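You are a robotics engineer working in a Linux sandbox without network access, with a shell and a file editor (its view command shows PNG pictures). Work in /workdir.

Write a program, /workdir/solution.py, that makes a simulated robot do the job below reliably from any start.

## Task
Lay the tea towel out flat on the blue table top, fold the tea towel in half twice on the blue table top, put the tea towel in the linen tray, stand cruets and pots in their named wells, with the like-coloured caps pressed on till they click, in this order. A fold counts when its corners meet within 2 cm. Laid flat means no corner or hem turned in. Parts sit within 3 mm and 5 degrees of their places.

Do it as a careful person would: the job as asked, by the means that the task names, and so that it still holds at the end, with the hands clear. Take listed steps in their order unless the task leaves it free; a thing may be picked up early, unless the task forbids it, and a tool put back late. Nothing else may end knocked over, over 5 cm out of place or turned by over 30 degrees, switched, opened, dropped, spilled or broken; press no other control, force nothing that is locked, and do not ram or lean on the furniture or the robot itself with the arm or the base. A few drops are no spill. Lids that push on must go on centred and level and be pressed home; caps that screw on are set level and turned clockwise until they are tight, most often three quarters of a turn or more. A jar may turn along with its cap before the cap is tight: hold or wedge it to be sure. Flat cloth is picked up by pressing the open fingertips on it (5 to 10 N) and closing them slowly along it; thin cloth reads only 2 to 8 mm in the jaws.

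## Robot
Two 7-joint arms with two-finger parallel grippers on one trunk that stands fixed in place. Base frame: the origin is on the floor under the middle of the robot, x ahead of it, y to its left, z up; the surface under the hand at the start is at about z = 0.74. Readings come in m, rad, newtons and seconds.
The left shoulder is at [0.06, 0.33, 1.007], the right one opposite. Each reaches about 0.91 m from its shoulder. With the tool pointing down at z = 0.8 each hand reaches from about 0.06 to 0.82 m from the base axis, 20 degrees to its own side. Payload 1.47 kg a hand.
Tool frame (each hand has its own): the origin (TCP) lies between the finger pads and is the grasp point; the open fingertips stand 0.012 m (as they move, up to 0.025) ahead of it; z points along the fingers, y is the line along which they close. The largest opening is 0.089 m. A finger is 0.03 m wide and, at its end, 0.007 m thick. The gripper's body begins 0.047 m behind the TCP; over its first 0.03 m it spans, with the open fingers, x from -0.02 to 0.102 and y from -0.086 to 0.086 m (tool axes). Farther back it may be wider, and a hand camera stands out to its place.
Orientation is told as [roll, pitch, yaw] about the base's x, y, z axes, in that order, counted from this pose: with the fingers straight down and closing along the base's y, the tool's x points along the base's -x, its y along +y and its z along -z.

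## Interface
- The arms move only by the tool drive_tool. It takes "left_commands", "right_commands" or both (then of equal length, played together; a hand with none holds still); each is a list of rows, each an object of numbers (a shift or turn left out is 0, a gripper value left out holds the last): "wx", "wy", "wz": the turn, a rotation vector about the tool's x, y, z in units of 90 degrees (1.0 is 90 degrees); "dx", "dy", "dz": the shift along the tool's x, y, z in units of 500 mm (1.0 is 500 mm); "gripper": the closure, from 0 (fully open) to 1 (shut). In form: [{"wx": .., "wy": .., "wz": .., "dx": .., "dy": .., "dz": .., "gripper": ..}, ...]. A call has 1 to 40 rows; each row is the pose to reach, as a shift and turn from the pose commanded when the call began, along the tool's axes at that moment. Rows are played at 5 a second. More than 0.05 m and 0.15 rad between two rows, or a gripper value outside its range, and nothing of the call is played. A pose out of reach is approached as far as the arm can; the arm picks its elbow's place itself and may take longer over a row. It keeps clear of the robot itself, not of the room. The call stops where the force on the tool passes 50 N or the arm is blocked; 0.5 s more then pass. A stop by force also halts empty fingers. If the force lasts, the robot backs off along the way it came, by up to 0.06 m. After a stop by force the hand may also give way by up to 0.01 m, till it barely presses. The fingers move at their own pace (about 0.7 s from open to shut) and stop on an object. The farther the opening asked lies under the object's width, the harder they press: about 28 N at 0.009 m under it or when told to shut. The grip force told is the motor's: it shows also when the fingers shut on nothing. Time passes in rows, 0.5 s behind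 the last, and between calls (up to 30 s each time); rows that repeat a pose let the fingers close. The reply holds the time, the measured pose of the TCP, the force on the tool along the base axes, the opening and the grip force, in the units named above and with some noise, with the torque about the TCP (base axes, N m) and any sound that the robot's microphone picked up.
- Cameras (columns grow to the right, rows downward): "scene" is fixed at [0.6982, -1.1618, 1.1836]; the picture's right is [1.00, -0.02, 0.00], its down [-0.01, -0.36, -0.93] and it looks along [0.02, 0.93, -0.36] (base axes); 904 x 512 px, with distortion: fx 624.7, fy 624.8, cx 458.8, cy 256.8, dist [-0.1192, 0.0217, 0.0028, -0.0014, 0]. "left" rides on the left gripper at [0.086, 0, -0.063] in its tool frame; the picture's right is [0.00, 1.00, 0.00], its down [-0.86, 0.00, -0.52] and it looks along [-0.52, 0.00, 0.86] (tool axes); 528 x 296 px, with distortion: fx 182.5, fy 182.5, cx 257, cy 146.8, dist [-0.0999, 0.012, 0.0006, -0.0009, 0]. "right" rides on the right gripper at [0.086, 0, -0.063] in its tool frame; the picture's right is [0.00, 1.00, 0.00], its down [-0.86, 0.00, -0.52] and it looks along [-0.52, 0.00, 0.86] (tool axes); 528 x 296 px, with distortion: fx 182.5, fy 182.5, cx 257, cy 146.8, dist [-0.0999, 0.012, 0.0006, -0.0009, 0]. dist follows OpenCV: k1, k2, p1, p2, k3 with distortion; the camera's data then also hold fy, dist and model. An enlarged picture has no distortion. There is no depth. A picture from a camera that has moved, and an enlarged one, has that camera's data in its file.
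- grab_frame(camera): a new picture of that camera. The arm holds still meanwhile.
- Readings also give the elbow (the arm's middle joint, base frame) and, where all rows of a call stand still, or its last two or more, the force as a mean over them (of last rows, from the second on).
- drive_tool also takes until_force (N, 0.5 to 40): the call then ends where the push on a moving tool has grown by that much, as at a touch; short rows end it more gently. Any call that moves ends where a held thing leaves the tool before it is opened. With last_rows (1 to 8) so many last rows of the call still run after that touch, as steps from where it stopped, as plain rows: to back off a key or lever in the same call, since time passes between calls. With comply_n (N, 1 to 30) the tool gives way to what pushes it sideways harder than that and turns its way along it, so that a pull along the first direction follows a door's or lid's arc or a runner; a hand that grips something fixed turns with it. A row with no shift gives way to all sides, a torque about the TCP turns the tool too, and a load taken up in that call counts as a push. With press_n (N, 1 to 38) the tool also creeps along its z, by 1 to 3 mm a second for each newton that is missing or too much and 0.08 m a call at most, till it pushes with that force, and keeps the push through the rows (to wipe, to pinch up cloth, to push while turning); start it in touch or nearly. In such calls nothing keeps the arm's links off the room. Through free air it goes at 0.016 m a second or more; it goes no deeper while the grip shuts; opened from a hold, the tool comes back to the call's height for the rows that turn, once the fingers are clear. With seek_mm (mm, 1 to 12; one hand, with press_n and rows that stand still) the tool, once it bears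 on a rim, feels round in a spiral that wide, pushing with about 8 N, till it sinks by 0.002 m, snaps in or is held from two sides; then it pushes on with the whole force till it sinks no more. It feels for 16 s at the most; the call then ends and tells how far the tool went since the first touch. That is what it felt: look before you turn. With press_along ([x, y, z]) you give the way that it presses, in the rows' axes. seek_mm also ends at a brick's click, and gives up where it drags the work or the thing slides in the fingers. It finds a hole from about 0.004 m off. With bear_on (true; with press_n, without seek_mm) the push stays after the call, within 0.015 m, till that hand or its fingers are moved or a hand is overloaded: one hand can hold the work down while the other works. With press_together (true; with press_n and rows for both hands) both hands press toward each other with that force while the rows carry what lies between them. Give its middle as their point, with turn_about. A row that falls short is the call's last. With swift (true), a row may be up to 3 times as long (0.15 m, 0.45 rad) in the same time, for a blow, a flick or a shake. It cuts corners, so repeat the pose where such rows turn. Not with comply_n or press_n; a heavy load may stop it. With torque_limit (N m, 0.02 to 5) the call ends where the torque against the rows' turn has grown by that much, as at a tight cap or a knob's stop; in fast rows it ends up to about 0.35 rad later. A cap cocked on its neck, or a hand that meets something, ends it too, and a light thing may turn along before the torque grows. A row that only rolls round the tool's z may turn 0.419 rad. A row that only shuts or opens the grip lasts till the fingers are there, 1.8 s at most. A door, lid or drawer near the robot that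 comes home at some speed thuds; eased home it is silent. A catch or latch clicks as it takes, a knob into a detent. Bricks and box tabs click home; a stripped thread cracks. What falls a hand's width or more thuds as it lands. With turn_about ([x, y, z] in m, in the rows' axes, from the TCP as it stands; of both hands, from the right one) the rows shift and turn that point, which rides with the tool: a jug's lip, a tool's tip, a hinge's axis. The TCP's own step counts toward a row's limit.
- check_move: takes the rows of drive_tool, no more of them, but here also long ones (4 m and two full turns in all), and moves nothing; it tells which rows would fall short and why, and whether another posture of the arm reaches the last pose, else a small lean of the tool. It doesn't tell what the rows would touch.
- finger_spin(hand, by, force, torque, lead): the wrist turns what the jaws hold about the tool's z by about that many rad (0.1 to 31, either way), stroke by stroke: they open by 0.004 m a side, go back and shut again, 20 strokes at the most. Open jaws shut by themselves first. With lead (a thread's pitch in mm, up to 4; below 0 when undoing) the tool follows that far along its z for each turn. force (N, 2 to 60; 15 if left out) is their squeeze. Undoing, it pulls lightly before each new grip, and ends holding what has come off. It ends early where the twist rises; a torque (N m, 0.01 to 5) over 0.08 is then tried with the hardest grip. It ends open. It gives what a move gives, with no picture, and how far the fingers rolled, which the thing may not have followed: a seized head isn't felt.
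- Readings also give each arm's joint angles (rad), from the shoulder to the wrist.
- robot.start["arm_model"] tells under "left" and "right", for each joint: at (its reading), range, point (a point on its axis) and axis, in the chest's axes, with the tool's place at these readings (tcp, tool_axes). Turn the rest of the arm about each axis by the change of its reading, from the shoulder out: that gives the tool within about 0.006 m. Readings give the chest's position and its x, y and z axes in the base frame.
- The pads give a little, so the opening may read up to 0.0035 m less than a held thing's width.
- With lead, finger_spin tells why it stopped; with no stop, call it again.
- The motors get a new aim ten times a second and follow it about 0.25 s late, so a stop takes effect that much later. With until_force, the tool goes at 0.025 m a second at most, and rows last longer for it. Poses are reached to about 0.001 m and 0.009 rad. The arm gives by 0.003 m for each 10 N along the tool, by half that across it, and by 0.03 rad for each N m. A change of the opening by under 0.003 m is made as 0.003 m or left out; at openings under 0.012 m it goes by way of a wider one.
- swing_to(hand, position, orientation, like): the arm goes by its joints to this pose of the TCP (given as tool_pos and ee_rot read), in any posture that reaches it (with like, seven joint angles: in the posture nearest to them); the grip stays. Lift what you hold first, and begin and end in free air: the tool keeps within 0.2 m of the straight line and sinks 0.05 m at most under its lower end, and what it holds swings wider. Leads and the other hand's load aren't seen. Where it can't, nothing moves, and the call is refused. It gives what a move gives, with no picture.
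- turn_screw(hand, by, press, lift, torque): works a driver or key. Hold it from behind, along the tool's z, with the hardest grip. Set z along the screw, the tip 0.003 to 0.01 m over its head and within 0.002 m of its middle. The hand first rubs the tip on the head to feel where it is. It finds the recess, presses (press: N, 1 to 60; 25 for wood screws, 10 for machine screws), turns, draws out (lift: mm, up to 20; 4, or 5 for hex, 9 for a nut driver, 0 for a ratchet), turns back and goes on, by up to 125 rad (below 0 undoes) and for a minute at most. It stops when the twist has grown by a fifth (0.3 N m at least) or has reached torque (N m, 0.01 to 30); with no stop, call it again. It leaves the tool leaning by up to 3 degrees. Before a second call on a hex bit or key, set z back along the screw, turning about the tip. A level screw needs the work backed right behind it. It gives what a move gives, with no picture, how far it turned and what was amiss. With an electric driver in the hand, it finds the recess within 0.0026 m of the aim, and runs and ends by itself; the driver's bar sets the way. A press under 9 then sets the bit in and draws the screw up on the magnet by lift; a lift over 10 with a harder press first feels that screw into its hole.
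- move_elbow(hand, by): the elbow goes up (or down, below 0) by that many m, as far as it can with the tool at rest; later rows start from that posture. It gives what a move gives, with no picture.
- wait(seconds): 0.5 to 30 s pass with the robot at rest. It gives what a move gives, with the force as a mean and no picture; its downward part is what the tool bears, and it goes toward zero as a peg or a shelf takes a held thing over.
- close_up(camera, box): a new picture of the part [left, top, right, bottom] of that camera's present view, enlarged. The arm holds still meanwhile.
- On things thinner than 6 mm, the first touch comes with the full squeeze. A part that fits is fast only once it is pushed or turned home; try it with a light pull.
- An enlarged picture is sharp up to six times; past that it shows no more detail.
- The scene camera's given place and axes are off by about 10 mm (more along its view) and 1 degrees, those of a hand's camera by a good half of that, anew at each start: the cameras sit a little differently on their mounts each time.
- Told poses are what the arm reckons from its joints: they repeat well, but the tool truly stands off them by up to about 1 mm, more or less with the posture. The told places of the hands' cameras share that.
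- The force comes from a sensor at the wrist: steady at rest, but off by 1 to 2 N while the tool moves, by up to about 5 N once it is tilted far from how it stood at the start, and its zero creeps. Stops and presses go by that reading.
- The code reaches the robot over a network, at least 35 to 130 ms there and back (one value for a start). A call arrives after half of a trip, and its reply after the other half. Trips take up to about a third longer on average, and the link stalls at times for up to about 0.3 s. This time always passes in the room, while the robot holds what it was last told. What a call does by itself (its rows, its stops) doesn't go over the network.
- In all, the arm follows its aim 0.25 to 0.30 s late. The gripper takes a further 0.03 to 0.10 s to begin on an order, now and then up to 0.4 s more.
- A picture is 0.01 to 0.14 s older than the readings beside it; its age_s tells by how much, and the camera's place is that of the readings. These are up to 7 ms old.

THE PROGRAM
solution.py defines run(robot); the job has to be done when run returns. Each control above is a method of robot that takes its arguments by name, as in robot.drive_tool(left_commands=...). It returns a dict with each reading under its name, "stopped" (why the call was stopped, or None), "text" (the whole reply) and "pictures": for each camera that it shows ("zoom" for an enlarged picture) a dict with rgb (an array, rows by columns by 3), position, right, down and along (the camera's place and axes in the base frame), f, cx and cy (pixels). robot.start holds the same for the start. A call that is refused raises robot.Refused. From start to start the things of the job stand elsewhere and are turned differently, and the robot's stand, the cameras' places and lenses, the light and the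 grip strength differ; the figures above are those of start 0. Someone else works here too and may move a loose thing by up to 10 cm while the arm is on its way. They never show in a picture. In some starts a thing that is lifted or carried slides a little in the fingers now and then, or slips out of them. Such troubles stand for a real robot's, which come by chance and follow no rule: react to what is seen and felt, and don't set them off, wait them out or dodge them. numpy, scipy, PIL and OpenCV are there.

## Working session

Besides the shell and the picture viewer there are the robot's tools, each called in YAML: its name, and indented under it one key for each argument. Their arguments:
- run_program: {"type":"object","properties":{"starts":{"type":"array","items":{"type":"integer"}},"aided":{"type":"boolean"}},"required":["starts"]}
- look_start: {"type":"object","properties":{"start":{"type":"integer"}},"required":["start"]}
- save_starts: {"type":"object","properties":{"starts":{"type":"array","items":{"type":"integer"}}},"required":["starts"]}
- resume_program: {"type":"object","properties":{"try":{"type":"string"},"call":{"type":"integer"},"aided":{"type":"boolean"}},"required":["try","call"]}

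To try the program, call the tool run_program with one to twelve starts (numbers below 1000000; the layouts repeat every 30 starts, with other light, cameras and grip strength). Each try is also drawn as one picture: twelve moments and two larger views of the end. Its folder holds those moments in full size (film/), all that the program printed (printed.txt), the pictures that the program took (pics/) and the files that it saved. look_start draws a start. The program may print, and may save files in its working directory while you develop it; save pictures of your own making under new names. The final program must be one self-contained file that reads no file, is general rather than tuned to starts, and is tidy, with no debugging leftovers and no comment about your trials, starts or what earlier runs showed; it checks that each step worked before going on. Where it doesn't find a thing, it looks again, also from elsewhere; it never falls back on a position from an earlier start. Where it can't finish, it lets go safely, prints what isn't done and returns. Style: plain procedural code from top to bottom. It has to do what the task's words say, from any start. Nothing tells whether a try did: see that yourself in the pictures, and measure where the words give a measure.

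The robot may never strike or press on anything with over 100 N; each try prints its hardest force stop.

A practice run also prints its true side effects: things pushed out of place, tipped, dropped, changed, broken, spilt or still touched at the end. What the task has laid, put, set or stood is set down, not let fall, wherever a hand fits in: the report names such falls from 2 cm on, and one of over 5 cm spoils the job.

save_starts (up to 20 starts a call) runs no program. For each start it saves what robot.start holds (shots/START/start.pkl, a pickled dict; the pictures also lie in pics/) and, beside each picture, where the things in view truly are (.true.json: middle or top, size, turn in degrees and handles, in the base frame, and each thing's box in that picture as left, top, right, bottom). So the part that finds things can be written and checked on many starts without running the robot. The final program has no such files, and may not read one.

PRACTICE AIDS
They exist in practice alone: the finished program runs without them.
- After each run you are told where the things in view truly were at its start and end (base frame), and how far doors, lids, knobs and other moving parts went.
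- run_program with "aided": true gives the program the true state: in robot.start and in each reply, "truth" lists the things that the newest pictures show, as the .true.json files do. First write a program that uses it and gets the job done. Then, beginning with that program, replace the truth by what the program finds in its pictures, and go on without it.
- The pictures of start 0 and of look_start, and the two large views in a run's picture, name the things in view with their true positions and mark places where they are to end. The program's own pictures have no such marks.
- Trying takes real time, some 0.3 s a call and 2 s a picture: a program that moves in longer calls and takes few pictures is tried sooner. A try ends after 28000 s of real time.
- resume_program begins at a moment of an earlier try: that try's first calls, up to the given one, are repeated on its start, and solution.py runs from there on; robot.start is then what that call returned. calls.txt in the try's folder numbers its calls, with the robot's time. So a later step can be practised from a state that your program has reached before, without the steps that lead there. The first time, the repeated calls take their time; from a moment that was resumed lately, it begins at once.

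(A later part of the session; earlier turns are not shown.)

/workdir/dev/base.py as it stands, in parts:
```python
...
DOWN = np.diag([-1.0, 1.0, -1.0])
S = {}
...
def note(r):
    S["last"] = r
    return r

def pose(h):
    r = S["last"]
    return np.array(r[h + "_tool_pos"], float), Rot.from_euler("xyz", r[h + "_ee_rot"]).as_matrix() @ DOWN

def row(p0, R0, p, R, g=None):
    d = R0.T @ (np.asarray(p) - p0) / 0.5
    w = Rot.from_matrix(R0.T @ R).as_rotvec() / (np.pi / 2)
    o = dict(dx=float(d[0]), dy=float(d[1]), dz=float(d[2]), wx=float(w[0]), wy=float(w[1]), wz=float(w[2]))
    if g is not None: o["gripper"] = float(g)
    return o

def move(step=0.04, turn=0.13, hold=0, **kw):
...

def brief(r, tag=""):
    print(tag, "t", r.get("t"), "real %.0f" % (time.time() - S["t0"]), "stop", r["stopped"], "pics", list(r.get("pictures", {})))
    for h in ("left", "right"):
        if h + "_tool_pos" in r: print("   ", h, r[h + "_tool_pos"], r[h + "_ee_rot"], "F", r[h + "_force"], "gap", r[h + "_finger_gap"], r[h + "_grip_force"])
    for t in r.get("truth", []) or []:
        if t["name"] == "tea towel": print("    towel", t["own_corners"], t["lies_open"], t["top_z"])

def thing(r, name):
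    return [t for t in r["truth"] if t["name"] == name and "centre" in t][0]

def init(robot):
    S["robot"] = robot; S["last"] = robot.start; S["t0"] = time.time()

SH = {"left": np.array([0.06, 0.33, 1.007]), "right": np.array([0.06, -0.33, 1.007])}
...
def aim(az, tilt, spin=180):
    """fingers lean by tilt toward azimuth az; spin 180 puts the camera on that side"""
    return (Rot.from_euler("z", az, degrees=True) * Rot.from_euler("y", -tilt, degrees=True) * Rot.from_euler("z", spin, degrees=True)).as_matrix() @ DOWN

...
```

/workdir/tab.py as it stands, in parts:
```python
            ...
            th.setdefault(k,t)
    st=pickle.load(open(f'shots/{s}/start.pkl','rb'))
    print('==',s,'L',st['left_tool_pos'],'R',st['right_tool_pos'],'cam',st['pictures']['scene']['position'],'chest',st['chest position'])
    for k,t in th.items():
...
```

View /workdir/v.png

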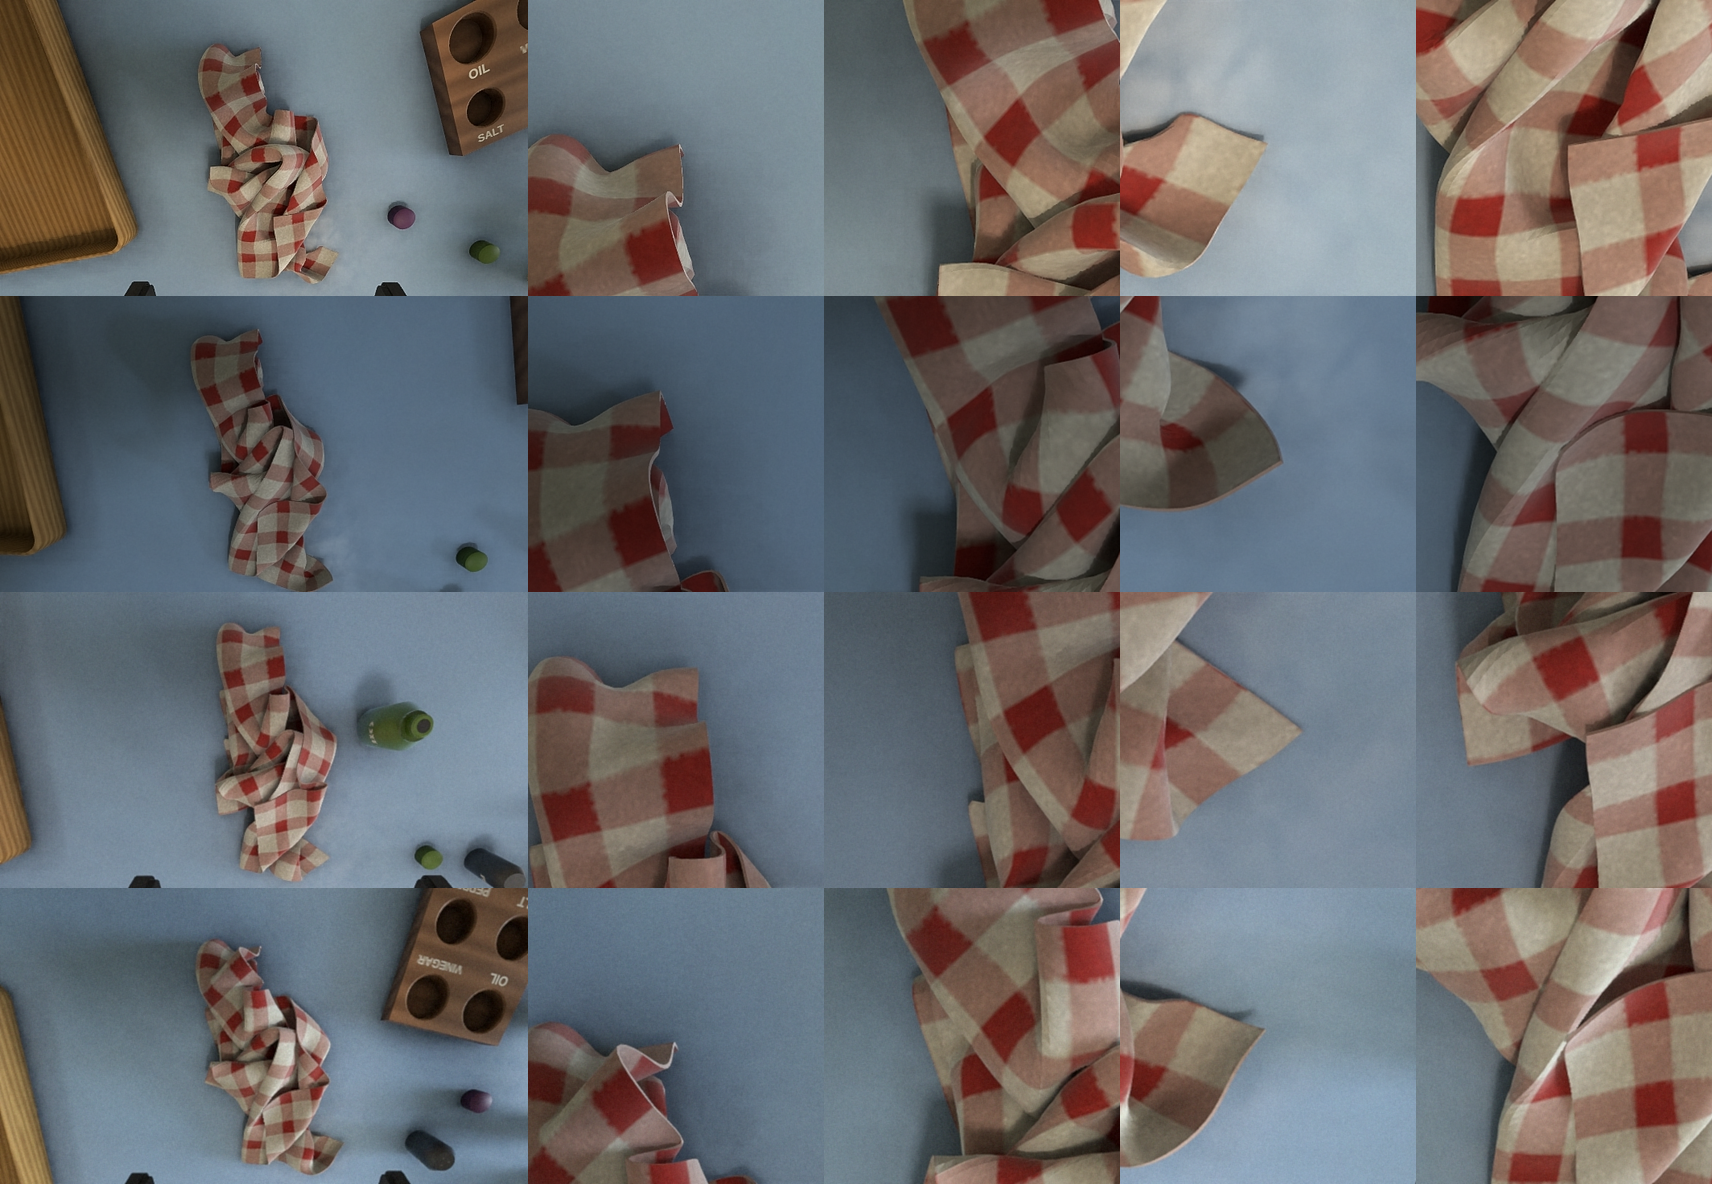

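```bash
cd /workdir; python3 - <<'E'
import pickle,re
d={tuple(round(v,2) for v in pickle.load(open(f'shots/{s}/start.pkl','rb'))['left_tool_pos']):s for s in range(30)}
t=open('dev/base.py').read()
t=t.replace('def brief(r, tag=""):\n    print(tag,','def log(*a):\n    print(*a, file=S["log"], flush=True)\n\ndef brief(r, tag=""):\n    log(tag,').replace('print("   ", h,','log("   ", h,').replace('print("    towel"','log("    towel"')
t=t.replace('S["t0"] = time.time()','S["t0"] = time.time(); S["log"] = open("log.txt", "w")\n    S["id"] = min(IDS.items(), key=lambda kv: np.linalg.norm(np.array(kv[0]) - robot.start.get("left_tool_pos", [0,0,0])))[1]')
t+='\nIDS = %r\n'%d
t+='''
def home(robot):
    for h, y in (("right", -0.30), ("left", 0.25)):
        R = aim(0, 15)
        note(robot.swing_to(hand=h, position=[0.5, y, 1.1], orientation=[float(v) for v in Rot.from_matrix(R @ DOWN).as_euler("xyz")], like=[0, -0.3, 0, 1.9, 0, 1.3, 0]))

def azim(h, p):
    return math.degrees(math.atan2(p[1] - SH[h][1], p[0] - SH[h][0]))

def corners():
    return np.array(thing(S["robot"].grab_frame(camera="scene"), "tea towel")["own_corners"])

def still(h, gs):
    return [dict(gripper=float(g)) for g in gs]
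'''
open('dev/base.py','w').write(t)
E
cat > dev/e3.py <<'E'
def run(robot):
    init(robot)
    tw = thing(robot.start, "tea towel")
    C = np.array(tw["own_corners"]); c = np.array(tw["centre"])
    home(robot); brief(S["last"])
    g0 = 0.4
    tg = {}
    for h, i, tilt in (("left", 0, 20), ("right", 2, 0)):
        d = (c - C[i])[:2]; d /= np.linalg.norm(d)
        p = np.r_[C[i][:2] + 0.012 * d, 0.74]
        R = aim(azim(h, p) if tilt else 0, tilt)
        tg[h] = (p - R[:, 2] * 0.022, R)
    r = move(**{h: (p + [0, 0, 0.09], R, g0) for h, (p, R) in tg.items()}); brief(r)
    r = move(**{h: (p + [0, 0, 0.02], R, g0) for h, (p, R) in tg.items()}); brief(r)
    for h, (p, R) in tg.items():
        robot.grab_frame(camera=h)
        r = move(**{h: (p - [0, 0, 0.01], R)}, until_force=4); brief(r, "touch"); log(r["text"])
        r = note(robot.drive_tool(**{h + "_commands": still(h, np.linspace(g0, 1, 7).tolist() + [1])}, press_n=7)); brief(r, "pinch"); log(r["text"])
        robot.grab_frame(camera=h)
    r = move(**{h: (p + [0, 0, 0.15], R) for h, (p, R) in tg.items()}); brief(r)
    robot.grab_frame(camera="scene")
    r = move(left=([0.58, c[1] + 0.14, 1.14], aim(-30, 30)), right=([0.55, c[1] - 0.14, 1.14], aim(30, 30))); brief(r)
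    for k in ("scene", "left", "right"): robot.grab_frame(camera=k)
    r = move(left=([0.58, c[1] + 0.35, 1.14], None), right=([0.55, c[1] - 0.35, 1.14], None), until_force=3); brief(r, "stretch")
    for k in ("scene", "left", "right"): robot.grab_frame(camera=k)
    brief(note(robot.wait(seconds=0.5)))
E
cat dev/base.py dev/e3.py > solution.py
```

```text
(no output)
```

run_program:
  starts: [0,9]
  aided: true

```text
start 0: the program ran to its end; ended at 40 s after 23 calls; force stops 0; side effects: tea towel is still touched; picture: runs/006_start0/film.png
truly, at the start (base frame, m): tea towel middle [0.587, -0.026, 0.761], its own corners [[0.717, -0.022, 0.742], [0.633, 0.023, 0.741], [0.48, -0.128, 0.743], [0.536, -0.037, 0.765]], 20% lying open; blue table top top [0.73, -0.05, 0.74], turned 90.0 degrees; linen tray top [0.635, 0.284, 0.745], turned -169.0 degrees; wooden cruet stand middle [0.7, -0.28, 0.752], turned -64.0 degrees; oil cruet middle [0.447, -0.491, 0.791], turned -36.0 degrees; vinegar cruet middle [0.532, -0.456, 0.791], turned 26.0 degrees; salt pot middle [0.447, -0.415, 0.77], turned 53.0 degrees; pepper pot middle [0.502, -0.56, 0.77], turned 71.0 degrees; green cruet cap middle [0.485, -0.32, 0.75], turned 74.0 degrees; purple cruet cap middle [0.532, -0.201, 0.75], turned -57.0 degrees; linen tray middle [0.635, 0.284, 0.765], turned -169.0 degrees; red thumb nut middle [0.52, -0.69, 0.748], turned 90.0 degrees; red thumb nut middle [0.61, -0.69, 0.748], turned 90.0 degrees
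truly, at the end (base frame, m): tea towel middle [0.541, 0.021, 1.078], its own corners [[0.599, 0.194, 1.121], [0.547, 0.157, 0.985], [0.547, -0.26, 1.132], [0.538, -0.079, 0.89]], 16% lying open; blue table top top [0.73, -0.05, 0.74], turned 90.0 degrees; linen tray top [0.635, 0.284, 0.745], turned -169.0 degrees; wooden cruet stand middle [0.7, -0.28, 0.752], turned -64.0 degrees; oil cruet middle [0.447, -0.491, 0.791], turned -36.0 degrees; vinegar cruet middle [0.532, -0.456, 0.791], turned 26.0 degrees; salt pot middle [0.447, -0.415, 0.77], turned 53.0 degrees; pepper pot middle [0.502, -0.56, 0.77], turned 71.0 degrees; green cruet cap middle [0.485, -0.32, 0.75], turned 74.0 degrees; purple cruet cap middle [0.532, -0.201, 0.75], turned -57.0 degrees; linen tray middle [0.635, 0.284, 0.765], turned -169.0 degrees

start 9: the program ran to its end; ended at 42 s after 23 calls; force stops 0; side effects: tea towel is still touched; picture: runs/006_start9/film.png
truly, at the start (base frame, m): tea towel middle [0.593, -0.04, 0.763], its own corners [[0.707, 0.007, 0.741], [0.616, 0.023, 0.741], [0.513, -0.166, 0.743], [0.54, -0.062, 0.757]], 20% lying open; blue table top top [0.73, -0.05, 0.74], turned 90.0 degrees; linen tray top [0.66, 0.258, 0.745], turned 167.0 degrees; wooden cruet stand middle [0.79, -0.399, 0.752], turned 163.0 degrees; oil cruet middle [0.474, -0.32, 0.791], turned 70.0 degrees; vinegar cruet middle [0.445, -0.527, 0.791], turned 10.0 degrees; salt pot middle [0.607, -0.497, 0.77], turned 98.0 degrees; pepper pot middle [0.567, -0.28, 0.77], turned -12.0 degrees; green cruet cap middle [0.694, -0.263, 0.75], turned -117.0 degrees; purple cruet cap middle [0.66, -0.47, 0.75], turned -3.0 degrees; linen tray middle [0.66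, 0.258, 0.765], turned 167.0 degrees
truly, at the end (base frame, m): tea towel middle [0.526, 0.289, 0.968], its own corners [[0.6, 0.297, 1.125], [0.597, 0.36, 1.005], [0.534, 0.159, 0.795], [0.587, 0.26, 0.781]], 15% lying open; blue table top top [0.73, -0.05, 0.74], turned 90.0 degrees; linen tray top [0.66, 0.258, 0.745], turned 167.0 degrees; wooden cruet stand middle [0.79, -0.399, 0.752], turned 163.0 degrees; oil cruet middle [0.474, -0.32, 0.791], turned 70.0 degrees; vinegar cruet middle [0.445, -0.527, 0.791], turned 10.0 degrees; salt pot middle [0.607, -0.497, 0.77], turned 98.0 degrees; pepper pot middle [0.567, -0.28, 0.77], turned -12.0 degrees; green cruet cap middle [0.694, -0.263, 0.75], turned -117.0 degrees; purple cruet cap middle [0.66, -0.47, 0.75], turned -3.0 degrees; linen tray middle [0.66, 0.258, 0.765], turned 167.0 degrees
```

```bash
cd /workdir; grep -v -E "^(left|right|chest|t:)" runs/006_start0/log.txt;  grep -v -E "^(left|right|chest|t:)" runs/006_start9/log.txt | tail -12
```

```text
 t 7.6 real 11 stop None pics []
    left [0.5003, 0.2499, 1.1001] [0.002, 0.258, -3.138] F [-0.1, 0.4, 0.3] gap 0.0887 0.1
    right [0.5001, -0.3, 1.0999] [0.002, 0.26, -3.14] F [0.1, 0.0, 0.3] gap 0.0887 0.0
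    towel [[0.717, -0.022, 0.742], [0.633, 0.023, 0.741], [0.48, -0.128, 0.743], [0.536, -0.037, 0.765]] 0.2 0.813
 t 11.2 real 16 stop None pics []
    left [0.6984, -0.0181, 0.8516] [-0.005, 0.347, 2.637] F [0.1, 0.5, 0.1] gap 0.0527 0.2
    right [0.4891, -0.119, 0.8528] [0.0, 0.0, 3.136] F [-0.2, -0.2, 0.2] gap 0.0527 0.0
    towel [[0.717, -0.022, 0.742], [0.633, 0.023, 0.741], [0.48, -0.128, 0.743], [0.536, -0.037, 0.765]] 0.2 0.813
 t 13.0 real 21 stop None pics []
    left [0.6985, -0.0191, 0.7802] [0.0, 0.354, 2.64] F [0.2, 0.3, 0.2] gap 0.0527 0.1
    right [0.4888, -0.1199, 0.7821] [-0.002, 0.003, -3.138] F [0.0, -0.1, 0.4] gap 0.0527 0.1
    towel [[0.719, -0.02, 0.743], [0.633, 0.023, 0.741], [0.48, -0.128, 0.743], [0.536, -0.037, 0.765]] 0.2 0.813
touch t 14.7 real 29 stop stopped in row 1 (left hand): the force on the tool changed by as much as was asked; the commanded pose now lies on the row's line, as far along as the tool got pics []
    left [0.6992, -0.0197, 0.7677] [-0.002, 0.354, 2.64] F [0.2, 0.3, 1.4] gap 0.053 0.7
    right [0.4888, -0.1199, 0.7821] [-0.002, 0.003, -3.138] F [0.0, -0.1, 0.2] gap 0.0527 0.2
    towel [[0.726, -0.012, 0.747], [0.633, 0.023, 0.741], [0.48, -0.128, 0.743], [0.536, -0.037, 0.765]] 0.2 0.813
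stopped in row 1 (left hand): the force on the tool changed by as much as was asked; the commanded pose now lies on the row's line, as far along as the tool got
pinch t 22.9 real 61 stop None pics []
    left [0.7019, -0.021, 0.7694] [0.005, 0.358, 2.643] F [0.5, 0.3, 6.6] gap 0.0024 10.1
    right [0.4887, -0.1199, 0.7822] [-0.002, 0.003, -3.138] F [0.0, -0.1, 0.3] gap 0.0527 0.1
    towel [[0.718, -0.03, 0.748], [0.633, 0.023, 0.741], [0.48, -0.128, 0.743], [0.536, -0.038, 0.765]] 0.19 0.813
touch t 24.9 real 72 stop stopped in row 1 (right hand): the force on the tool changed by as much as was asked; the commanded pose now lies on the row's line, as far along as the tool got pics []
    left [0.7018, -0.021, 0.7698] [0.005, 0.358, 2.643] F [0.3, 0.5, 1.4] gap 0.0024 9.9
    right [0.4889, -0.1191, 0.7648] [-0.004, 0.002, -3.138] F [0.0, -0.3, 1.4] gap 0.0527 0.1
    towel [[0.718, -0.03, 0.748], [0.633, 0.023, 0.741], [0.481, -0.127, 0.747], [0.536, -0.038, 0.765]] 0.19 0.813
stopped in row 1 (right hand): the force on the tool changed by as much as was asked; the commanded pose now lies on the row's line, as far along as the tool got
pinch t 28.6 real 88 stop None pics []
    left [0.7018, -0.0209, 0.7698] [0.005, 0.358, 2.643] F [0.3, 0.3, 1.0] gap 0.0024 9.7
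    right [0.4901, -0.1182, 0.7667] [0.0, 0.003, -3.138] F [-0.7, 1.5, 7.0] gap 0.002 21.1
    towel [[0.718, -0.03, 0.748], [0.633, 0.022, 0.741], [0.483, -0.118, 0.762], [0.532, -0.051, 0.766]] 0.19 0.812
 t 30.3 real 101 stop None pics []
    left [0.6988, -0.0189, 0.9101] [0.002, 0.353, 2.641] F [0.1, 0.6, 0.3] gap 0.0024 9.6
    right [0.4873, -0.121, 0.908] [0.002, 0.0, -3.142] F [0.0, -0.1, 0.3] gap 0.002 20.8
    towel [[0.715, -0.028, 0.888], [0.692, 0.044, 0.761], [0.48, -0.121, 0.904], [0.525, -0.09, 0.759]] 0.21 0.936
 t 33.5 real 122 stop None pics []
    left [0.581, 0.113, 1.1404] [-0.002, 0.518, 2.615] F [0.1, 0.5, 0.3] gap 0.0024 10.3
    right [0.5504, -0.1671, 1.1392] [-0.003, 0.522, -2.62] F [0.0, 0.1, 0.3] gap 0.0017 21.0
    towel [[0.6, 0.102, 1.122], [0.564, 0.162, 0.975], [0.547, -0.169, 1.132], [0.553, -0.062, 1.005]] 0.2 1.161
stretch t 38.6 real 158 stop stopped in row 3 (right hand): the force on the tool changed by as much as was asked; the commanded pose now lies on the row's line, as far along as the tool got pics []
    left [0.5801, 0.2053, 1.1394] [-0.004, 0.518, 2.616] F [0.1, -2.4, 0.1] gap 0.0024 9.4
    right [0.5496, -0.2579, 1.1399] [-0.007, 0.524, -2.621] F [0.1, 2.8, 0.4] gap 0.0017 20.9
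    towel [[0.599, 0.195, 1.121], [0.549, 0.157, 0.985], [0.546, -0.26, 1.132], [0.549, -0.08, 0.893]] 0.17 1.159
 t 40.2 real 169 stop None pics []
    left [0.5802, 0.2052, 1.1394] [-0.002, 0.518, 2.616] F [0.1, -2.4, 0.2] gap 0.0024 10.4
    right [0.5503, -0.2582, 1.1401] [-0.007, 0.522, -2.621] F [-0.1, 2.7, 0.3] gap 0.0017 20.6
    towel [[0.599, 0.194, 1.121], [0.547, 0.157, 0.985], [0.547, -0.26, 1.132], [0.538, -0.079, 0.89]] 0.16 1.159
 t 30.8 real 116 stop None pics []
    left [0.5801, 0.1007, 1.1386] [0.004, 0.522, 2.621] F [0.7, 0.1, -1.4] gap 0.0041 27.8
    right [0.5501, -0.1798, 1.1396] [0.002, 0.52, -2.612] F [1.0, -0.1, -0.7] gap 0.0 22.4
    towel [[0.6, 0.088, 1.123], [0.599, 0.151, 1.005], [0.576, 0.125, 0.75], [0.611, 0.144, 0.782]] 0.07 1.162
stretch t 40.9 real 171 stop None pics []
    left [0.5794, 0.3092, 1.1402] [0.002, 0.529, 2.621] F [0.4, 0.0, -0.5] gap 0.0041 28.4
    right [0.5486, -0.3903, 1.1397] [0.002, 0.52, -2.615] F [0.3, 0.0, -0.4] gap 0.0 22.2
    towel [[0.6, 0.297, 1.125], [0.598, 0.365, 1.006], [0.534, 0.159, 0.795], [0.589, 0.257, 0.782]] 0.15 1.163
 t 42.1 real 183 stop None pics []
    left [0.5794, 0.3092, 1.1403] [0.002, 0.529, 2.621] F [0.4, 0.1, -0.3] gap 0.0041 27.9
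    right [0.5486, -0.3903, 1.1397] [0.002, 0.52, -2.615] F [0.3, 0.1, -0.3] gap 0.0 21.7
    towel [[0.6, 0.297, 1.125], [0.597, 0.359, 1.005], [0.534, 0.159, 0.795], [0.587, 0.26, 0.781]] 0.15 1.163
```

```bash
cd /workdir; cat > mont.py <<'E'
import sys,cv2,numpy as np
# usage: mont.py cols width files...
cols=int(sys.argv[1]); w=int(sys.argv[2]); ims=[]
for f in sys.argv[3:]:
    im=cv2.imread(f); h=int(round(w*296/528))
    s=min(w/im.shape[1],h/im.shape[0]); im=cv2.resize(im,None,fx=s,fy=s,interpolation=cv2.INTER_AREA if s<1 else cv2.INTER_CUBIC)[:h,:w]
    o=np.zeros((h,w,3),np.uint8); o[:im.shape[0],:im.shape[1]]=im
    cv2.putText(o,'/'.join(f.replace('/pics','').replace('/film','').split('/')[-2:])[:-4],(3,12),0,0.4,(0,255,255),1); ims.append(o)
while len(ims)%cols: ims.append(np.zeros_like(ims[0]))
cv2.imwrite('/workdir/v.png',np.vstack([np.hstack(ims[i:i+cols]) for i in range(0,len(ims),cols)]))
E
python3 mont.py 3 600 $(ls runs/006_start0/pics/*.png | tail -11) $(ls runs/006_start9/pics/*.png | sed -n '6,9p')
```

```text
(no output)
```

View /workdir/v.png

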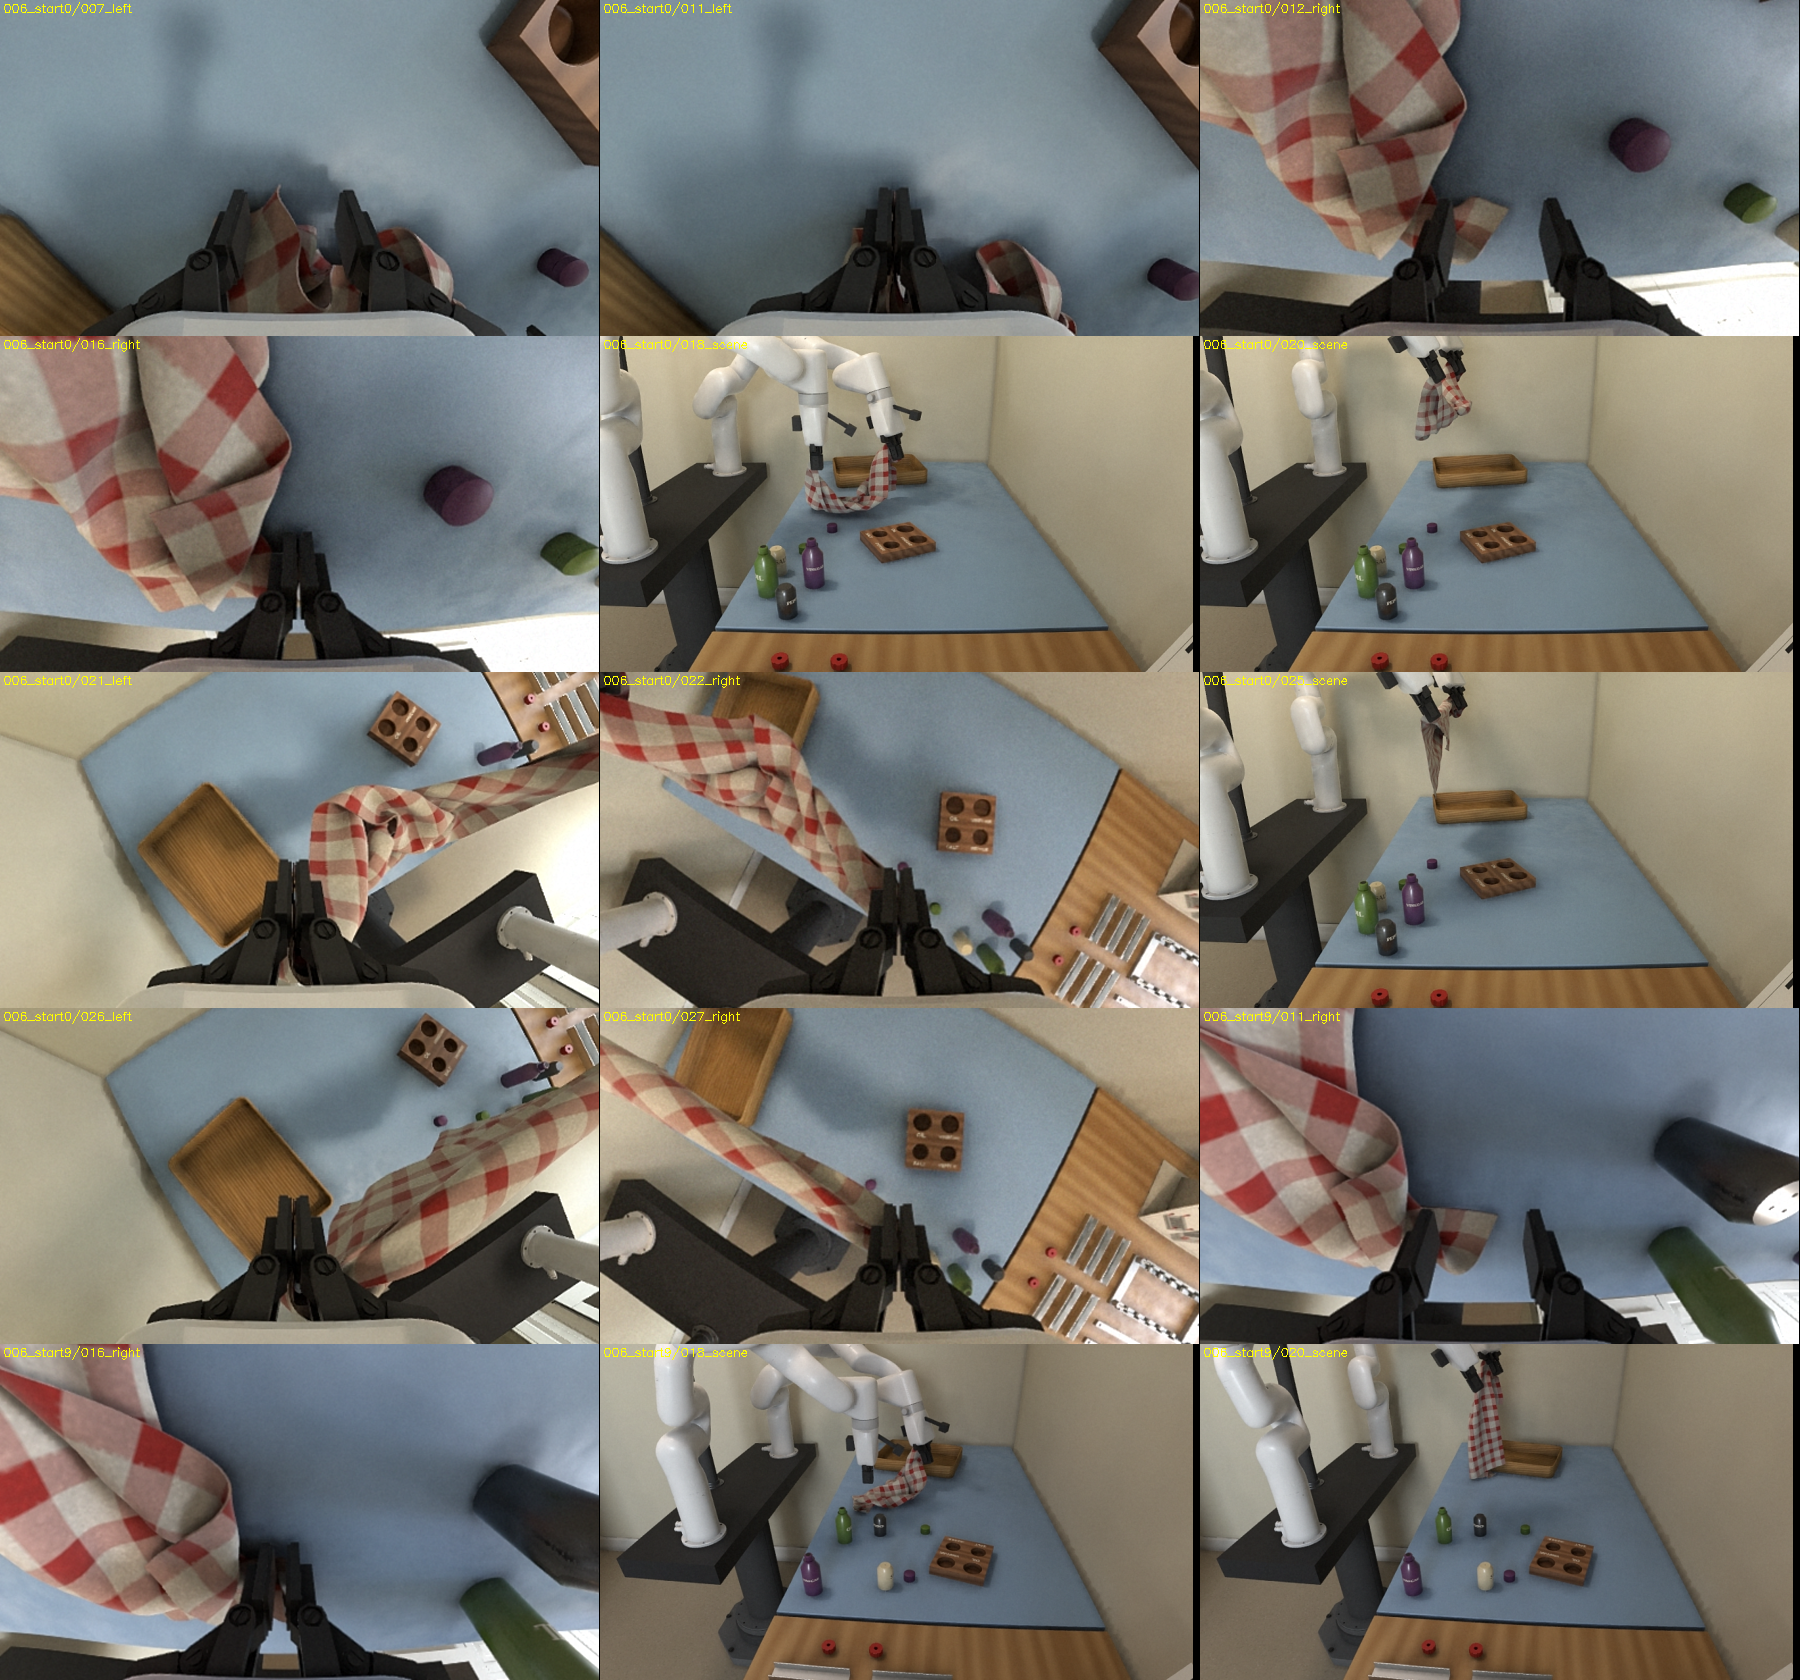

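```bash
cd /workdir; grep -v -E "^(left|right|chest|t:)" runs/006_start9/log.txt | sed -n '13,36p' | cut -c1-170; grep -A22 "^pinch" runs/006_start0/log.txt | sed -n '5,24p' | grep -v -E "elbow|joint ang|ee_rot|chest"
```

```text
touch t 13.8 real 24 stop stopped in row 1 (left hand): the force on the tool changed by as much as was asked; the commanded pose now lies on the row's line, as far along
    left [0.6897, 0.0067, 0.7663] [0.004, 0.349, 2.667] F [-0.2, 0.0, 0.5] gap 0.0528 0.1
    right [0.5197, -0.1548, 0.7824] [0.0, 0.005, -3.134] F [0.0, 0.0, 0.0] gap 0.0528 0.0
    towel [[0.71, 0.01, 0.741], [0.616, 0.024, 0.741], [0.513, -0.166, 0.743], [0.541, -0.062, 0.756]] 0.2 0.807
stopped in row 1 (left hand): the force on the tool changed by as much as was asked; the commanded pose now lies on the row's line, as far along as the tool got
pinch t 17.2 real 40 stop None pics []
    left [0.6907, 0.0038, 0.7685] [0.002, 0.351, 2.667] F [-0.8, 0.4, 7.4] gap 0.0041 27.6
    right [0.5196, -0.1548, 0.7825] [0.0, 0.005, -3.134] F [0.2, -0.1, -0.1] gap 0.0528 0.0
    towel [[0.708, -0.006, 0.749], [0.612, 0.037, 0.741], [0.513, -0.166, 0.743], [0.541, -0.062, 0.755]] 0.2 0.801
touch t 19.1 real 50 stop stopped in row 1 (right hand): the force on the tool changed by as much as was asked; the commanded pose now lies on the row's line, as far alon
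    left [0.6904, 0.0038, 0.7686] [0.002, 0.351, 2.667] F [0.0, 0.5, 1.4] gap 0.0041 27.9
    right [0.5198, -0.1556, 0.7647] [-0.004, 0.003, -3.136] F [0.4, -0.4, 1.0] gap 0.0528 0.4
    towel [[0.708, -0.006, 0.749], [0.612, 0.038, 0.741], [0.508, -0.166, 0.749], [0.538, -0.064, 0.757]] 0.2 0.801
stopped in row 1 (right hand): the force on the tool changed by as much as was asked; the commanded pose now lies on the row's line, as far along as the tool got
pinch t 27.1 real 86 stop None pics []
    left [0.6906, 0.0039, 0.7687] [0.002, 0.351, 2.667] F [0.3, 0.1, 0.2] gap 0.0041 28.2
    right [0.5209, -0.1536, 0.7669] [-0.004, 0.002, -3.138] F [-0.6, 0.8, 6.9] gap 0.0072 3.6
    towel [[0.708, -0.006, 0.749], [0.612, 0.038, 0.741], [0.512, -0.151, 0.744], [0.533, -0.081, 0.762]] 0.2 0.801
 t 28.5 real 97 stop stopped in row 3 (right hand): the held thing left the tool; the commanded pose is now the measured one pics []
    left [0.6899, 0.0051, 0.8676] [0.002, 0.351, 2.667] F [0.1, -0.1, -0.4] gap 0.0041 27.5
    right [0.5182, -0.1569, 0.8644] [-0.002, 0.004, -3.138] F [0.4, -0.2, -0.2] gap 0.0 22.6
    towel [[0.707, -0.005, 0.848], [0.681, 0.057, 0.796], [0.511, -0.174, 0.754], [0.536, -0.081, 0.764]] 0.25 0.896
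 t 30.8 real 116 stop None pics []
    left [0.5801, 0.1007, 1.1386] [0.004, 0.522, 2.621] F [0.7, 0.1, -1.4] gap 0.0041 27.8
t: 22.9
left_tool_pos: [0.7019, -0.021, 0.7694]
left_force: [0.5, 0.3, 6.6]
left_mean force: [0.25, 0.77, 6.79]
left_ft_torque: [0.01, 0.03, 0.0]
left_finger_gap: 0.0024
left_grip_force: 10.1
right_tool_pos: [0.4887, -0.1199, 0.7822]
right_force: [0.0, -0.1, 0.3]
right_mean force: [0.03, -0.08, 0.31]
right_ft_torque: [0.01, 0.01, -0.01]
right_finger_gap: 0.0527
right_grip_force: 0.1
--
```

```bash
cd /workdir; cat > dev/cl.py <<'E'

TZ = 0.74
def unit(v): return np.asarray(v, float) / np.linalg.norm(v)
def dirv(a): return np.array([math.cos(math.radians(a)), math.sin(math.radians(a))])
def P3(xy, z): return np.array([xy[0], xy[1], z])
def ang(v): return math.degrees(math.atan2(v[1], v[0]))
def wrap(a): return (a + 180) % 360 - 180

def stretch_of(h, p, R):
    z = R[:, 2]; v = p - 0.247 * z - SH[h]
    u = v - z * (v @ z)
    return np.linalg.norm(v - 0.076 * u / np.linalg.norm(u))

def tip_pose(h, tip, az, tilt=0):
    """TCP pose for closed fingertips at tip; leans as much as reach asks"""
    s = 1 if abs(wrap(az - azim(h, tip))) <= 90 else -1
    for t in range(0, 50, 3):
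        R = aim(az, tilt + s * t); p = np.asarray(tip) - 0.025 * R[:, 2]
        if stretch_of(h, p, R) < 0.615: break
    return p, R

def path(step=0.04, turn=0.13, ease=True, **kw):
    """way points (p, R) for each hand, same number; one smooth call"""
    tg = {h: [pose(h)] + list(kw.pop(h)) for h in ("left", "right") if h in kw}
    grip = kw.pop("grip", None)
    m = len(next(iter(tg.values())))
    cost = [max(max(np.linalg.norm(w[i + 1][0] - w[i][0]) / step, Rot.from_matrix(w[i][1].T @ w[i + 1][1]).magnitude() / turn) for w in tg.values()) + 1e-6 for i in range(m - 1)]
    cum = np.r_[0, np.cumsum(cost)]
    n = math.ceil(cum[-1])
    sp = np.ones(n + (2 if ease else 0))
    if ease: sp[0] *= 0.33; sp[-1] *= 0.33; sp[1] *= 0.67; sp[-2] *= 0.67
    ts = np.cumsum(sp) / sp.sum() * cum[-1]
    for k in range(0, len(ts), 40):
        cm = {}
        for h, w in tg.items():
            pc, Rc = pose(h); rows = []
            for t in ts[k:k + 40]:
                i = min(np.searchsorted(cum, t) - 1, m - 2); f = (t - cum[i]) / cost[i]
                R = w[i][1] @ Rot.from_rotvec(f * Rot.from_matrix(w[i][1].T @ w[i + 1][1]).as_rotvec()).as_matrix()
                rows.append(row(pc, Rc, w[i][0] + f * (w[i + 1][0] - w[i][0]), R, grip))
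            cm[h + "_commands"] = rows
        r = note(S["robot"].drive_tool(**cm, **kw))
        if "out of reach" in r["text"]: log("REACH", [l for l in r["text"].split("\n") if "out of reach" in l])
        if r["stopped"]: break
    return r

def up(w, dz): return (w[0] + [0, 0, dz], w[1])

def grip(hs, g):
    return note(S["robot"].drive_tool(**{h + "_commands": still(h, [g]) for h in hs}))

def pinch(tg, g0=0.5, press=5):
    """tg: hand -> pose with the closed tips on the table"""
    path(grip=g0, **{h: [up(w, 0.08), up(w, 0.006)] for h, w in tg.items()})
    gs = np.linspace(g0, 1, 5)
    r = note(S["robot"].drive_tool(**{h + "_commands": still(h, [g0, g0]) for h in tg}, press_n=press)); brief(r, "press")
    r = note(S["robot"].drive_tool(**{h + "_commands": still(h, list(gs[1:])) for h in tg}, press_n=press)); brief(r, "pinch")
    r = note(S["robot"].drive_tool(**{h + "_commands": [dict(dz=-0.002, gripper=1.0)] * 2 for h in tg})); brief(r, "firm")

def snap(*cams):
    for c in cams: r = S["robot"].grab_frame(camera=c)
    return r
E
cat > dev/e4.py <<'E'
def run(robot):
    init(robot)
    tw = thing(robot.start, "tea towel")
    C = np.array(tw["own_corners"]); c = np.array(tw["centre"])
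    home(robot)
    r = snap("left")
    top = [t for t in r["truth"] if t["name"] == "blue table top"][0]["top"]
    edge, yc = top[0] - 0.345, top[1]
    y0 = yc - 0.02
    p = C[2][:2] + 0.012 * unit((c - C[2])[:2])
    w = tip_pose("right", P3(p, TZ), 20)
    pinch({"right": w})
    xm = edge + 0.17
    hang = tip_pose("right", [xm, y0 + 0.10, 1.30], 35, 35)
    brief(path(right=[up(w, 0.15), hang], left=[tip_pose("left", [0.5, 0.35, 1.1], 0, 15)] * 2), "hang"); snap("scene", "left")
    brief(path(right=[tip_pose("right", [xm, y0 + 0.08, 1.22], 35, 35), tip_pose("right", [xm, y0 - 0.24, 0.98], 35, 35)], left=[tip_pose("left", [xm, y0 + 0.2, 1.1], 0, 15), tip_pose("left", [xm, y0 + 0.1, 1.0], 0, 15)], step=0.03), "trail"); snap("scene", "left")
    C = corners()
    d = unit(pose("right")[0][:2] - C[0][:2])
    w = tip_pose("left", P3(C[0][:2] + 0.015 * d, TZ), -60)
    pinch({"left": w})
    xs = edge + 0.30
    L = lambda x, y, z, t=25: tip_pose("left", [x, y, z], -50, t)
    Rr = lambda x, y, z, t=25: tip_pose("right", [x, y, z], 50, t)
    brief(path(left=[up(w, 0.1), L(xs, y0 + 0.17, 1.06)], right=[up(pose("right"), 0.02), Rr(xs, y0 - 0.17, 1.06)]), "lift")
    brief(path(left=[L(xs, y0 + 0.3, 1.06)], right=[Rr(xs, y0 - 0.3, 1.06)], until_force=2, ease=False), "stretch"); snap("scene", "left", "right")
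    half = (pose("left")[0][1] - pose("right")[0][1]) / 2 + 0.025 * -0.32 - 0.008
    log("half", half)
    ways = [(xs, 0.99), (edge + 0.07, 0.79), (edge + 0.04, 0.75)]
    brief(path(left=[L(x, y0 + half, z) for x, z in ways], right=[Rr(x, y0 - half, z) for x, z in ways], step=0.03), "lay")
    grip(("left", "right"), 0.6)
    brief(path(left=[up(pose("left"), 0.1), tip_pose("left", [edge + 0.1, y0 + 0.1, 1.05], 0, 15)], right=[up(pose("right"), 0.1), Rr(xm, y0 - 0.35, 1.05)]), "away"); snap("scene", "left")
    C = corners()
    i = 1 if np.linalg.norm(C[1] - C[0]) < np.linalg.norm(C[3] - C[0]) else 3
    j = 4 - i
    ctr = C.mean(0)
    # long side: left takes its own end of the diagonal, right takes the far tip
    a, b = C[0][:2], C[j][:2]
    e = ang(a - b) - 90
    tg = {"left": tip_pose("left", P3(a + 0.025 * unit(ctr[:2] - a), TZ), e), "right": tip_pose("right", P3(b + 0.02 * unit(ctr[:2] - b), TZ), e)}
    pinch(tg)
    xs = edge + 0.36
    L = lambda x, y, z, t=15: tip_pose("left", [x, y, z], 0, t)
    Rr = lambda x, y, z, t=15: tip_pose("right", [x, y, z], 0, t)
    brief(path(left=[up(tg["left"], 0.12), L(xs - 0.05, y0 + 0.13, 1.12)], right=[up(tg["right"], 0.12), Rr(xs - 0.05, y0 - 0.13, 1.12)]), "lift")
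    brief(path(left=[L(xs - 0.05, y0 + 0.3, 1.12)], right=[Rr(xs - 0.05, y0 - 0.3, 1.12)], until_force=2, ease=False), "stretch"); snap("scene", "left", "right")
    half = (pose("left")[0][1] - pose("right")[0][1]) / 2 - 0.004
    log("half", half)
    ways = [(xs + 0.04, 1.05), (edge + 0.10, 0.79), (edge + 0.04, 0.75)]
    brief(path(left=[L(x, y0 + half, z) for x, z in ways], right=[Rr(x, y0 - half, z) for x, z in ways], step=0.03), "lay")
    grip(("left", "right"), 0.5)
    brief(path(left=[up(pose("left"), 0.1), tip_pose("left", [edge + 0.12, y0 + 0.05, 1.08], 0, 15)], right=[up(pose("right"), 0.1), Rr(xm, y0 - 0.35, 1.05)]), "away"); snap("scene", "left")
E
cat dev/base.py dev/cl.py dev/e4.py > solution.py
```

```text
(no output)
```

run_program:
  starts: [1,15,25]
  aided: true

```text
start 1: the program ran to its end; ended at 83 s after 43 calls; force stops 0; side effects: none; picture: runs/007_start1/film.png
truly, at the start (base frame, m): tea towel middle [0.617, 0.092, 0.762], its own corners [[0.741, 0.092, 0.742], [0.657, 0.135, 0.741], [0.49, 0.009, 0.776], [0.575, 0.096, 0.78]], 18% lying open; blue table top top [0.73, 0.05, 0.74], turned 90.0 degrees; linen tray top [0.691, 0.447, 0.745], turned 178.0 degrees; wooden cruet stand middle [0.772, -0.218, 0.752], turned 110.0 degrees; oil cruet middle [0.485, -0.371, 0.791], turned -10.0 degrees; vinegar cruet middle [0.595, -0.367, 0.791], turned -153.0 degrees; salt pot middle [0.779, -0.397, 0.77], turned 6.0 degrees; pepper pot middle [0.43, -0.164, 0.77], turned 32.0 degrees; green cruet cap middle [0.505, -0.17, 0.75], turned -157.0 degrees; purple cruet cap middle [0.569, -0.434, 0.75], turned -77.0 degrees; silver trough middle [0.5, -0.653, 0.748], turned -90.0 degrees; red thumb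 nut middle [0.52, -0.59, 0.748], turned 90.0 degrees; silver trough middle [0.5, -0.719, 0.748], turned -90.0 degrees; silver trough middle [0.5, -0.785, 0.748], turned -90.0 degrees; red thumb nut middle [0.61, -0.59, 0.748], turned 90.0 degrees
truly, at the end (base frame, m): tea towel middle [0.518, -0.001, 0.747], its own corners [[0.479, 0.163, 0.741], [0.468, -0.107, 0.765], [0.678, -0.134, 0.749], [0.624, 0.125, 0.742]], 53% lying open; blue table top top [0.73, 0.05, 0.74], turned 90.0 degrees; linen tray top [0.692, 0.448, 0.745], turned 178.0 degrees; wooden cruet stand middle [0.772, -0.218, 0.752], turned 110.0 degrees; oil cruet middle [0.485, -0.371, 0.791], turned -10.0 degrees; vinegar cruet middle [0.595, -0.367, 0.791], turned -153.0 degrees; salt pot middle [0.779, -0.397, 0.77], turned 6.0 degrees; pepper pot middle [0.43, -0.164, 0.77], turned 32.0 degrees; green cruet cap middle [0.505, -0.17, 0.75], turned -157.0 degrees; purple cruet cap middle [0.569, -0.434, 0.75], turned -77.0 degrees; red thumb nut middle [0.52, -0.59, 0.748], turned 90.0 degrees; red thumb nut middle [0.61, -0.59, 0.748], turned 90.0 degrees

start 15: the program ran to its end; ended at 87 s after 43 calls; force stops 0; side effects: none; picture: runs/007_start15/film.png
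truly, at the start (base frame, m): tea towel middle [0.495, -0.044, 0.761], its own corners [[0.617, -0.013, 0.742], [0.529, 0.01, 0.741], [0.383, -0.165, 0.742], [0.424, -0.115, 0.751]], 19% lying open; blue table top top [0.68, -0.05, 0.74], turned 90.0 degrees; linen tray top [0.565, 0.278, 0.745], turned -155.0 degrees; wooden cruet stand middle [0.694, -0.486, 0.752], turned -59.0 degrees; oil cruet middle [0.403, -0.569, 0.791], turned -19.0 degrees; vinegar cruet middle [0.482, -0.41, 0.791], turned -45.0 degrees; salt pot middle [0.525, -0.312, 0.77], turned -107.0 degrees; pepper pot middle [0.37, -0.253, 0.77], turned 48.0 degrees; green cruet cap middle [0.537, -0.216, 0.75], turned -70.0 degrees; purple cruet cap middle [0.383, -0.476, 0.75], turned -70.0 degrees; silver trough middle [0.45, -0.753, 0.748], turned -90.0 degrees; red thumb nut middle [0.47, -0.69, 0.748], turned 90.0 degrees; linen tray middle [0.565, 0.278, 0.765], turned -155.0 degrees; silver trough middle [0.45, -0.819, 0.748], turned -90.0 degrees; silver trough middle [0.45, -0.885, 0.748], turned -90.0 degrees; red thumb nut middle [0.56, -0.69, 0.748], turned 90.0 degrees
truly, at the end (base frame, m): tea towel middle [0.413, -0.091, 0.75], its own corners [[0.471, 0.098, 0.741], [0.516, 0.104, 0.752], [0.427, -0.248, 0.744], [0.355, -0.215, 0.797]], 32% lying open; blue table top top [0.68, -0.05, 0.74], turned 90.0 degrees; linen tray top [0.564, 0.271, 0.745], turned -158.0 degrees; wooden cruet stand middle [0.694, -0.486, 0.752], turned -59.0 degrees; oil cruet middle [0.403, -0.569, 0.791], turned -19.0 degrees; vinegar cruet middle [0.482, -0.41, 0.791], turned -45.0 degrees; salt pot middle [0.525, -0.312, 0.77], turned -107.0 degrees; pepper pot middle [0.368, -0.273, 0.77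], turned 50.0 degrees; green cruet cap middle [0.537, -0.216, 0.75], turned -70.0 degrees; purple cruet cap middle [0.383, -0.476, 0.75], turned -70.0 degrees; red thumb nut middle [0.47, -0.69, 0.748], turned 90.0 degrees; red thumb nut middle [0.56, -0.69, 0.748], turned 90.0 degrees

start 25: the program ran to its end; ended at 87 s after 43 calls; force stops 1, the hardest at 50 N; side effects: cruet pepper broken; picture: runs/007_start25/film.png
truly, at the start (base frame, m): tea towel middle [0.505, -0.035, 0.76], its own corners [[0.629, -0.033, 0.741], [0.555, 0.022, 0.741], [0.374, -0.125, 0.754], [0.417, -0.101, 0.741]], 22% lying open; blue table top top [0.63, 0.0, 0.74], turned 90.0 degrees; linen tray top [0.581, 0.363, 0.745], turned -172.0 degrees; wooden cruet stand middle [0.789, -0.238, 0.752], turned -64.0 degrees; oil cruet middle [0.507, -0.404, 0.791], turned 84.0 degrees; vinegar cruet middle [0.371, -0.24, 0.791], turned -102.0 degrees; salt pot middle [0.514, -0.333, 0.77], turned -21.0 degrees; pepper pot middle [0.327, -0.307, 0.77], turned -56.0 degrees; green cruet cap middle [0.46, -0.258, 0.75], turned -65.0 degrees; purple cruet cap middle [0.305, -0.452, 0.75], turned -31.0 degrees; red thumb nut middle [0.42, -0.64, 0.748], turned 90.0 degrees; red thumb nut middle [0.51, -0.64, 0.748], turned 90.0 degrees
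truly, at the end (base frame, m): tea towel middle [0.471, 0.269, 0.771], its own corners [[0.357, 0.288, 0.742], [0.535, 0.384, 0.748], [0.501, 0.139, 0.741], [0.6, 0.221, 0.762]], 28% lying open; blue table top top [0.63, 0.0, 0.74], turned 90.0 degrees; wooden cruet stand middle [0.789, -0.238, 0.752], turned -64.0 degrees; oil cruet middle [0.507, -0.404, 0.791], turned 84.0 degrees; vinegar cruet middle [0.328, -0.313, 0.791], turned -36.0 degrees; salt pot middle [0.514, -0.333, 0.77], turned -21.0 degrees; green cruet cap middle [0.46, -0.258, 0.75], turned -65.0 degrees; purple cruet cap middle [0.305, -0.452, 0.75], turned -31.0 degrees; linen tray middle [0.581, 0.363, 0.765], turned -172.0 degrees; red thumb nut middle [0.42, -0.64, 0.748], turned 90.0 degrees; red thumb nut middle [0.51, -0.64, 0.748], turned 90.0 degrees; silver trough middle [0.4, -0.703, 0.748], turned -90.0 degrees
```

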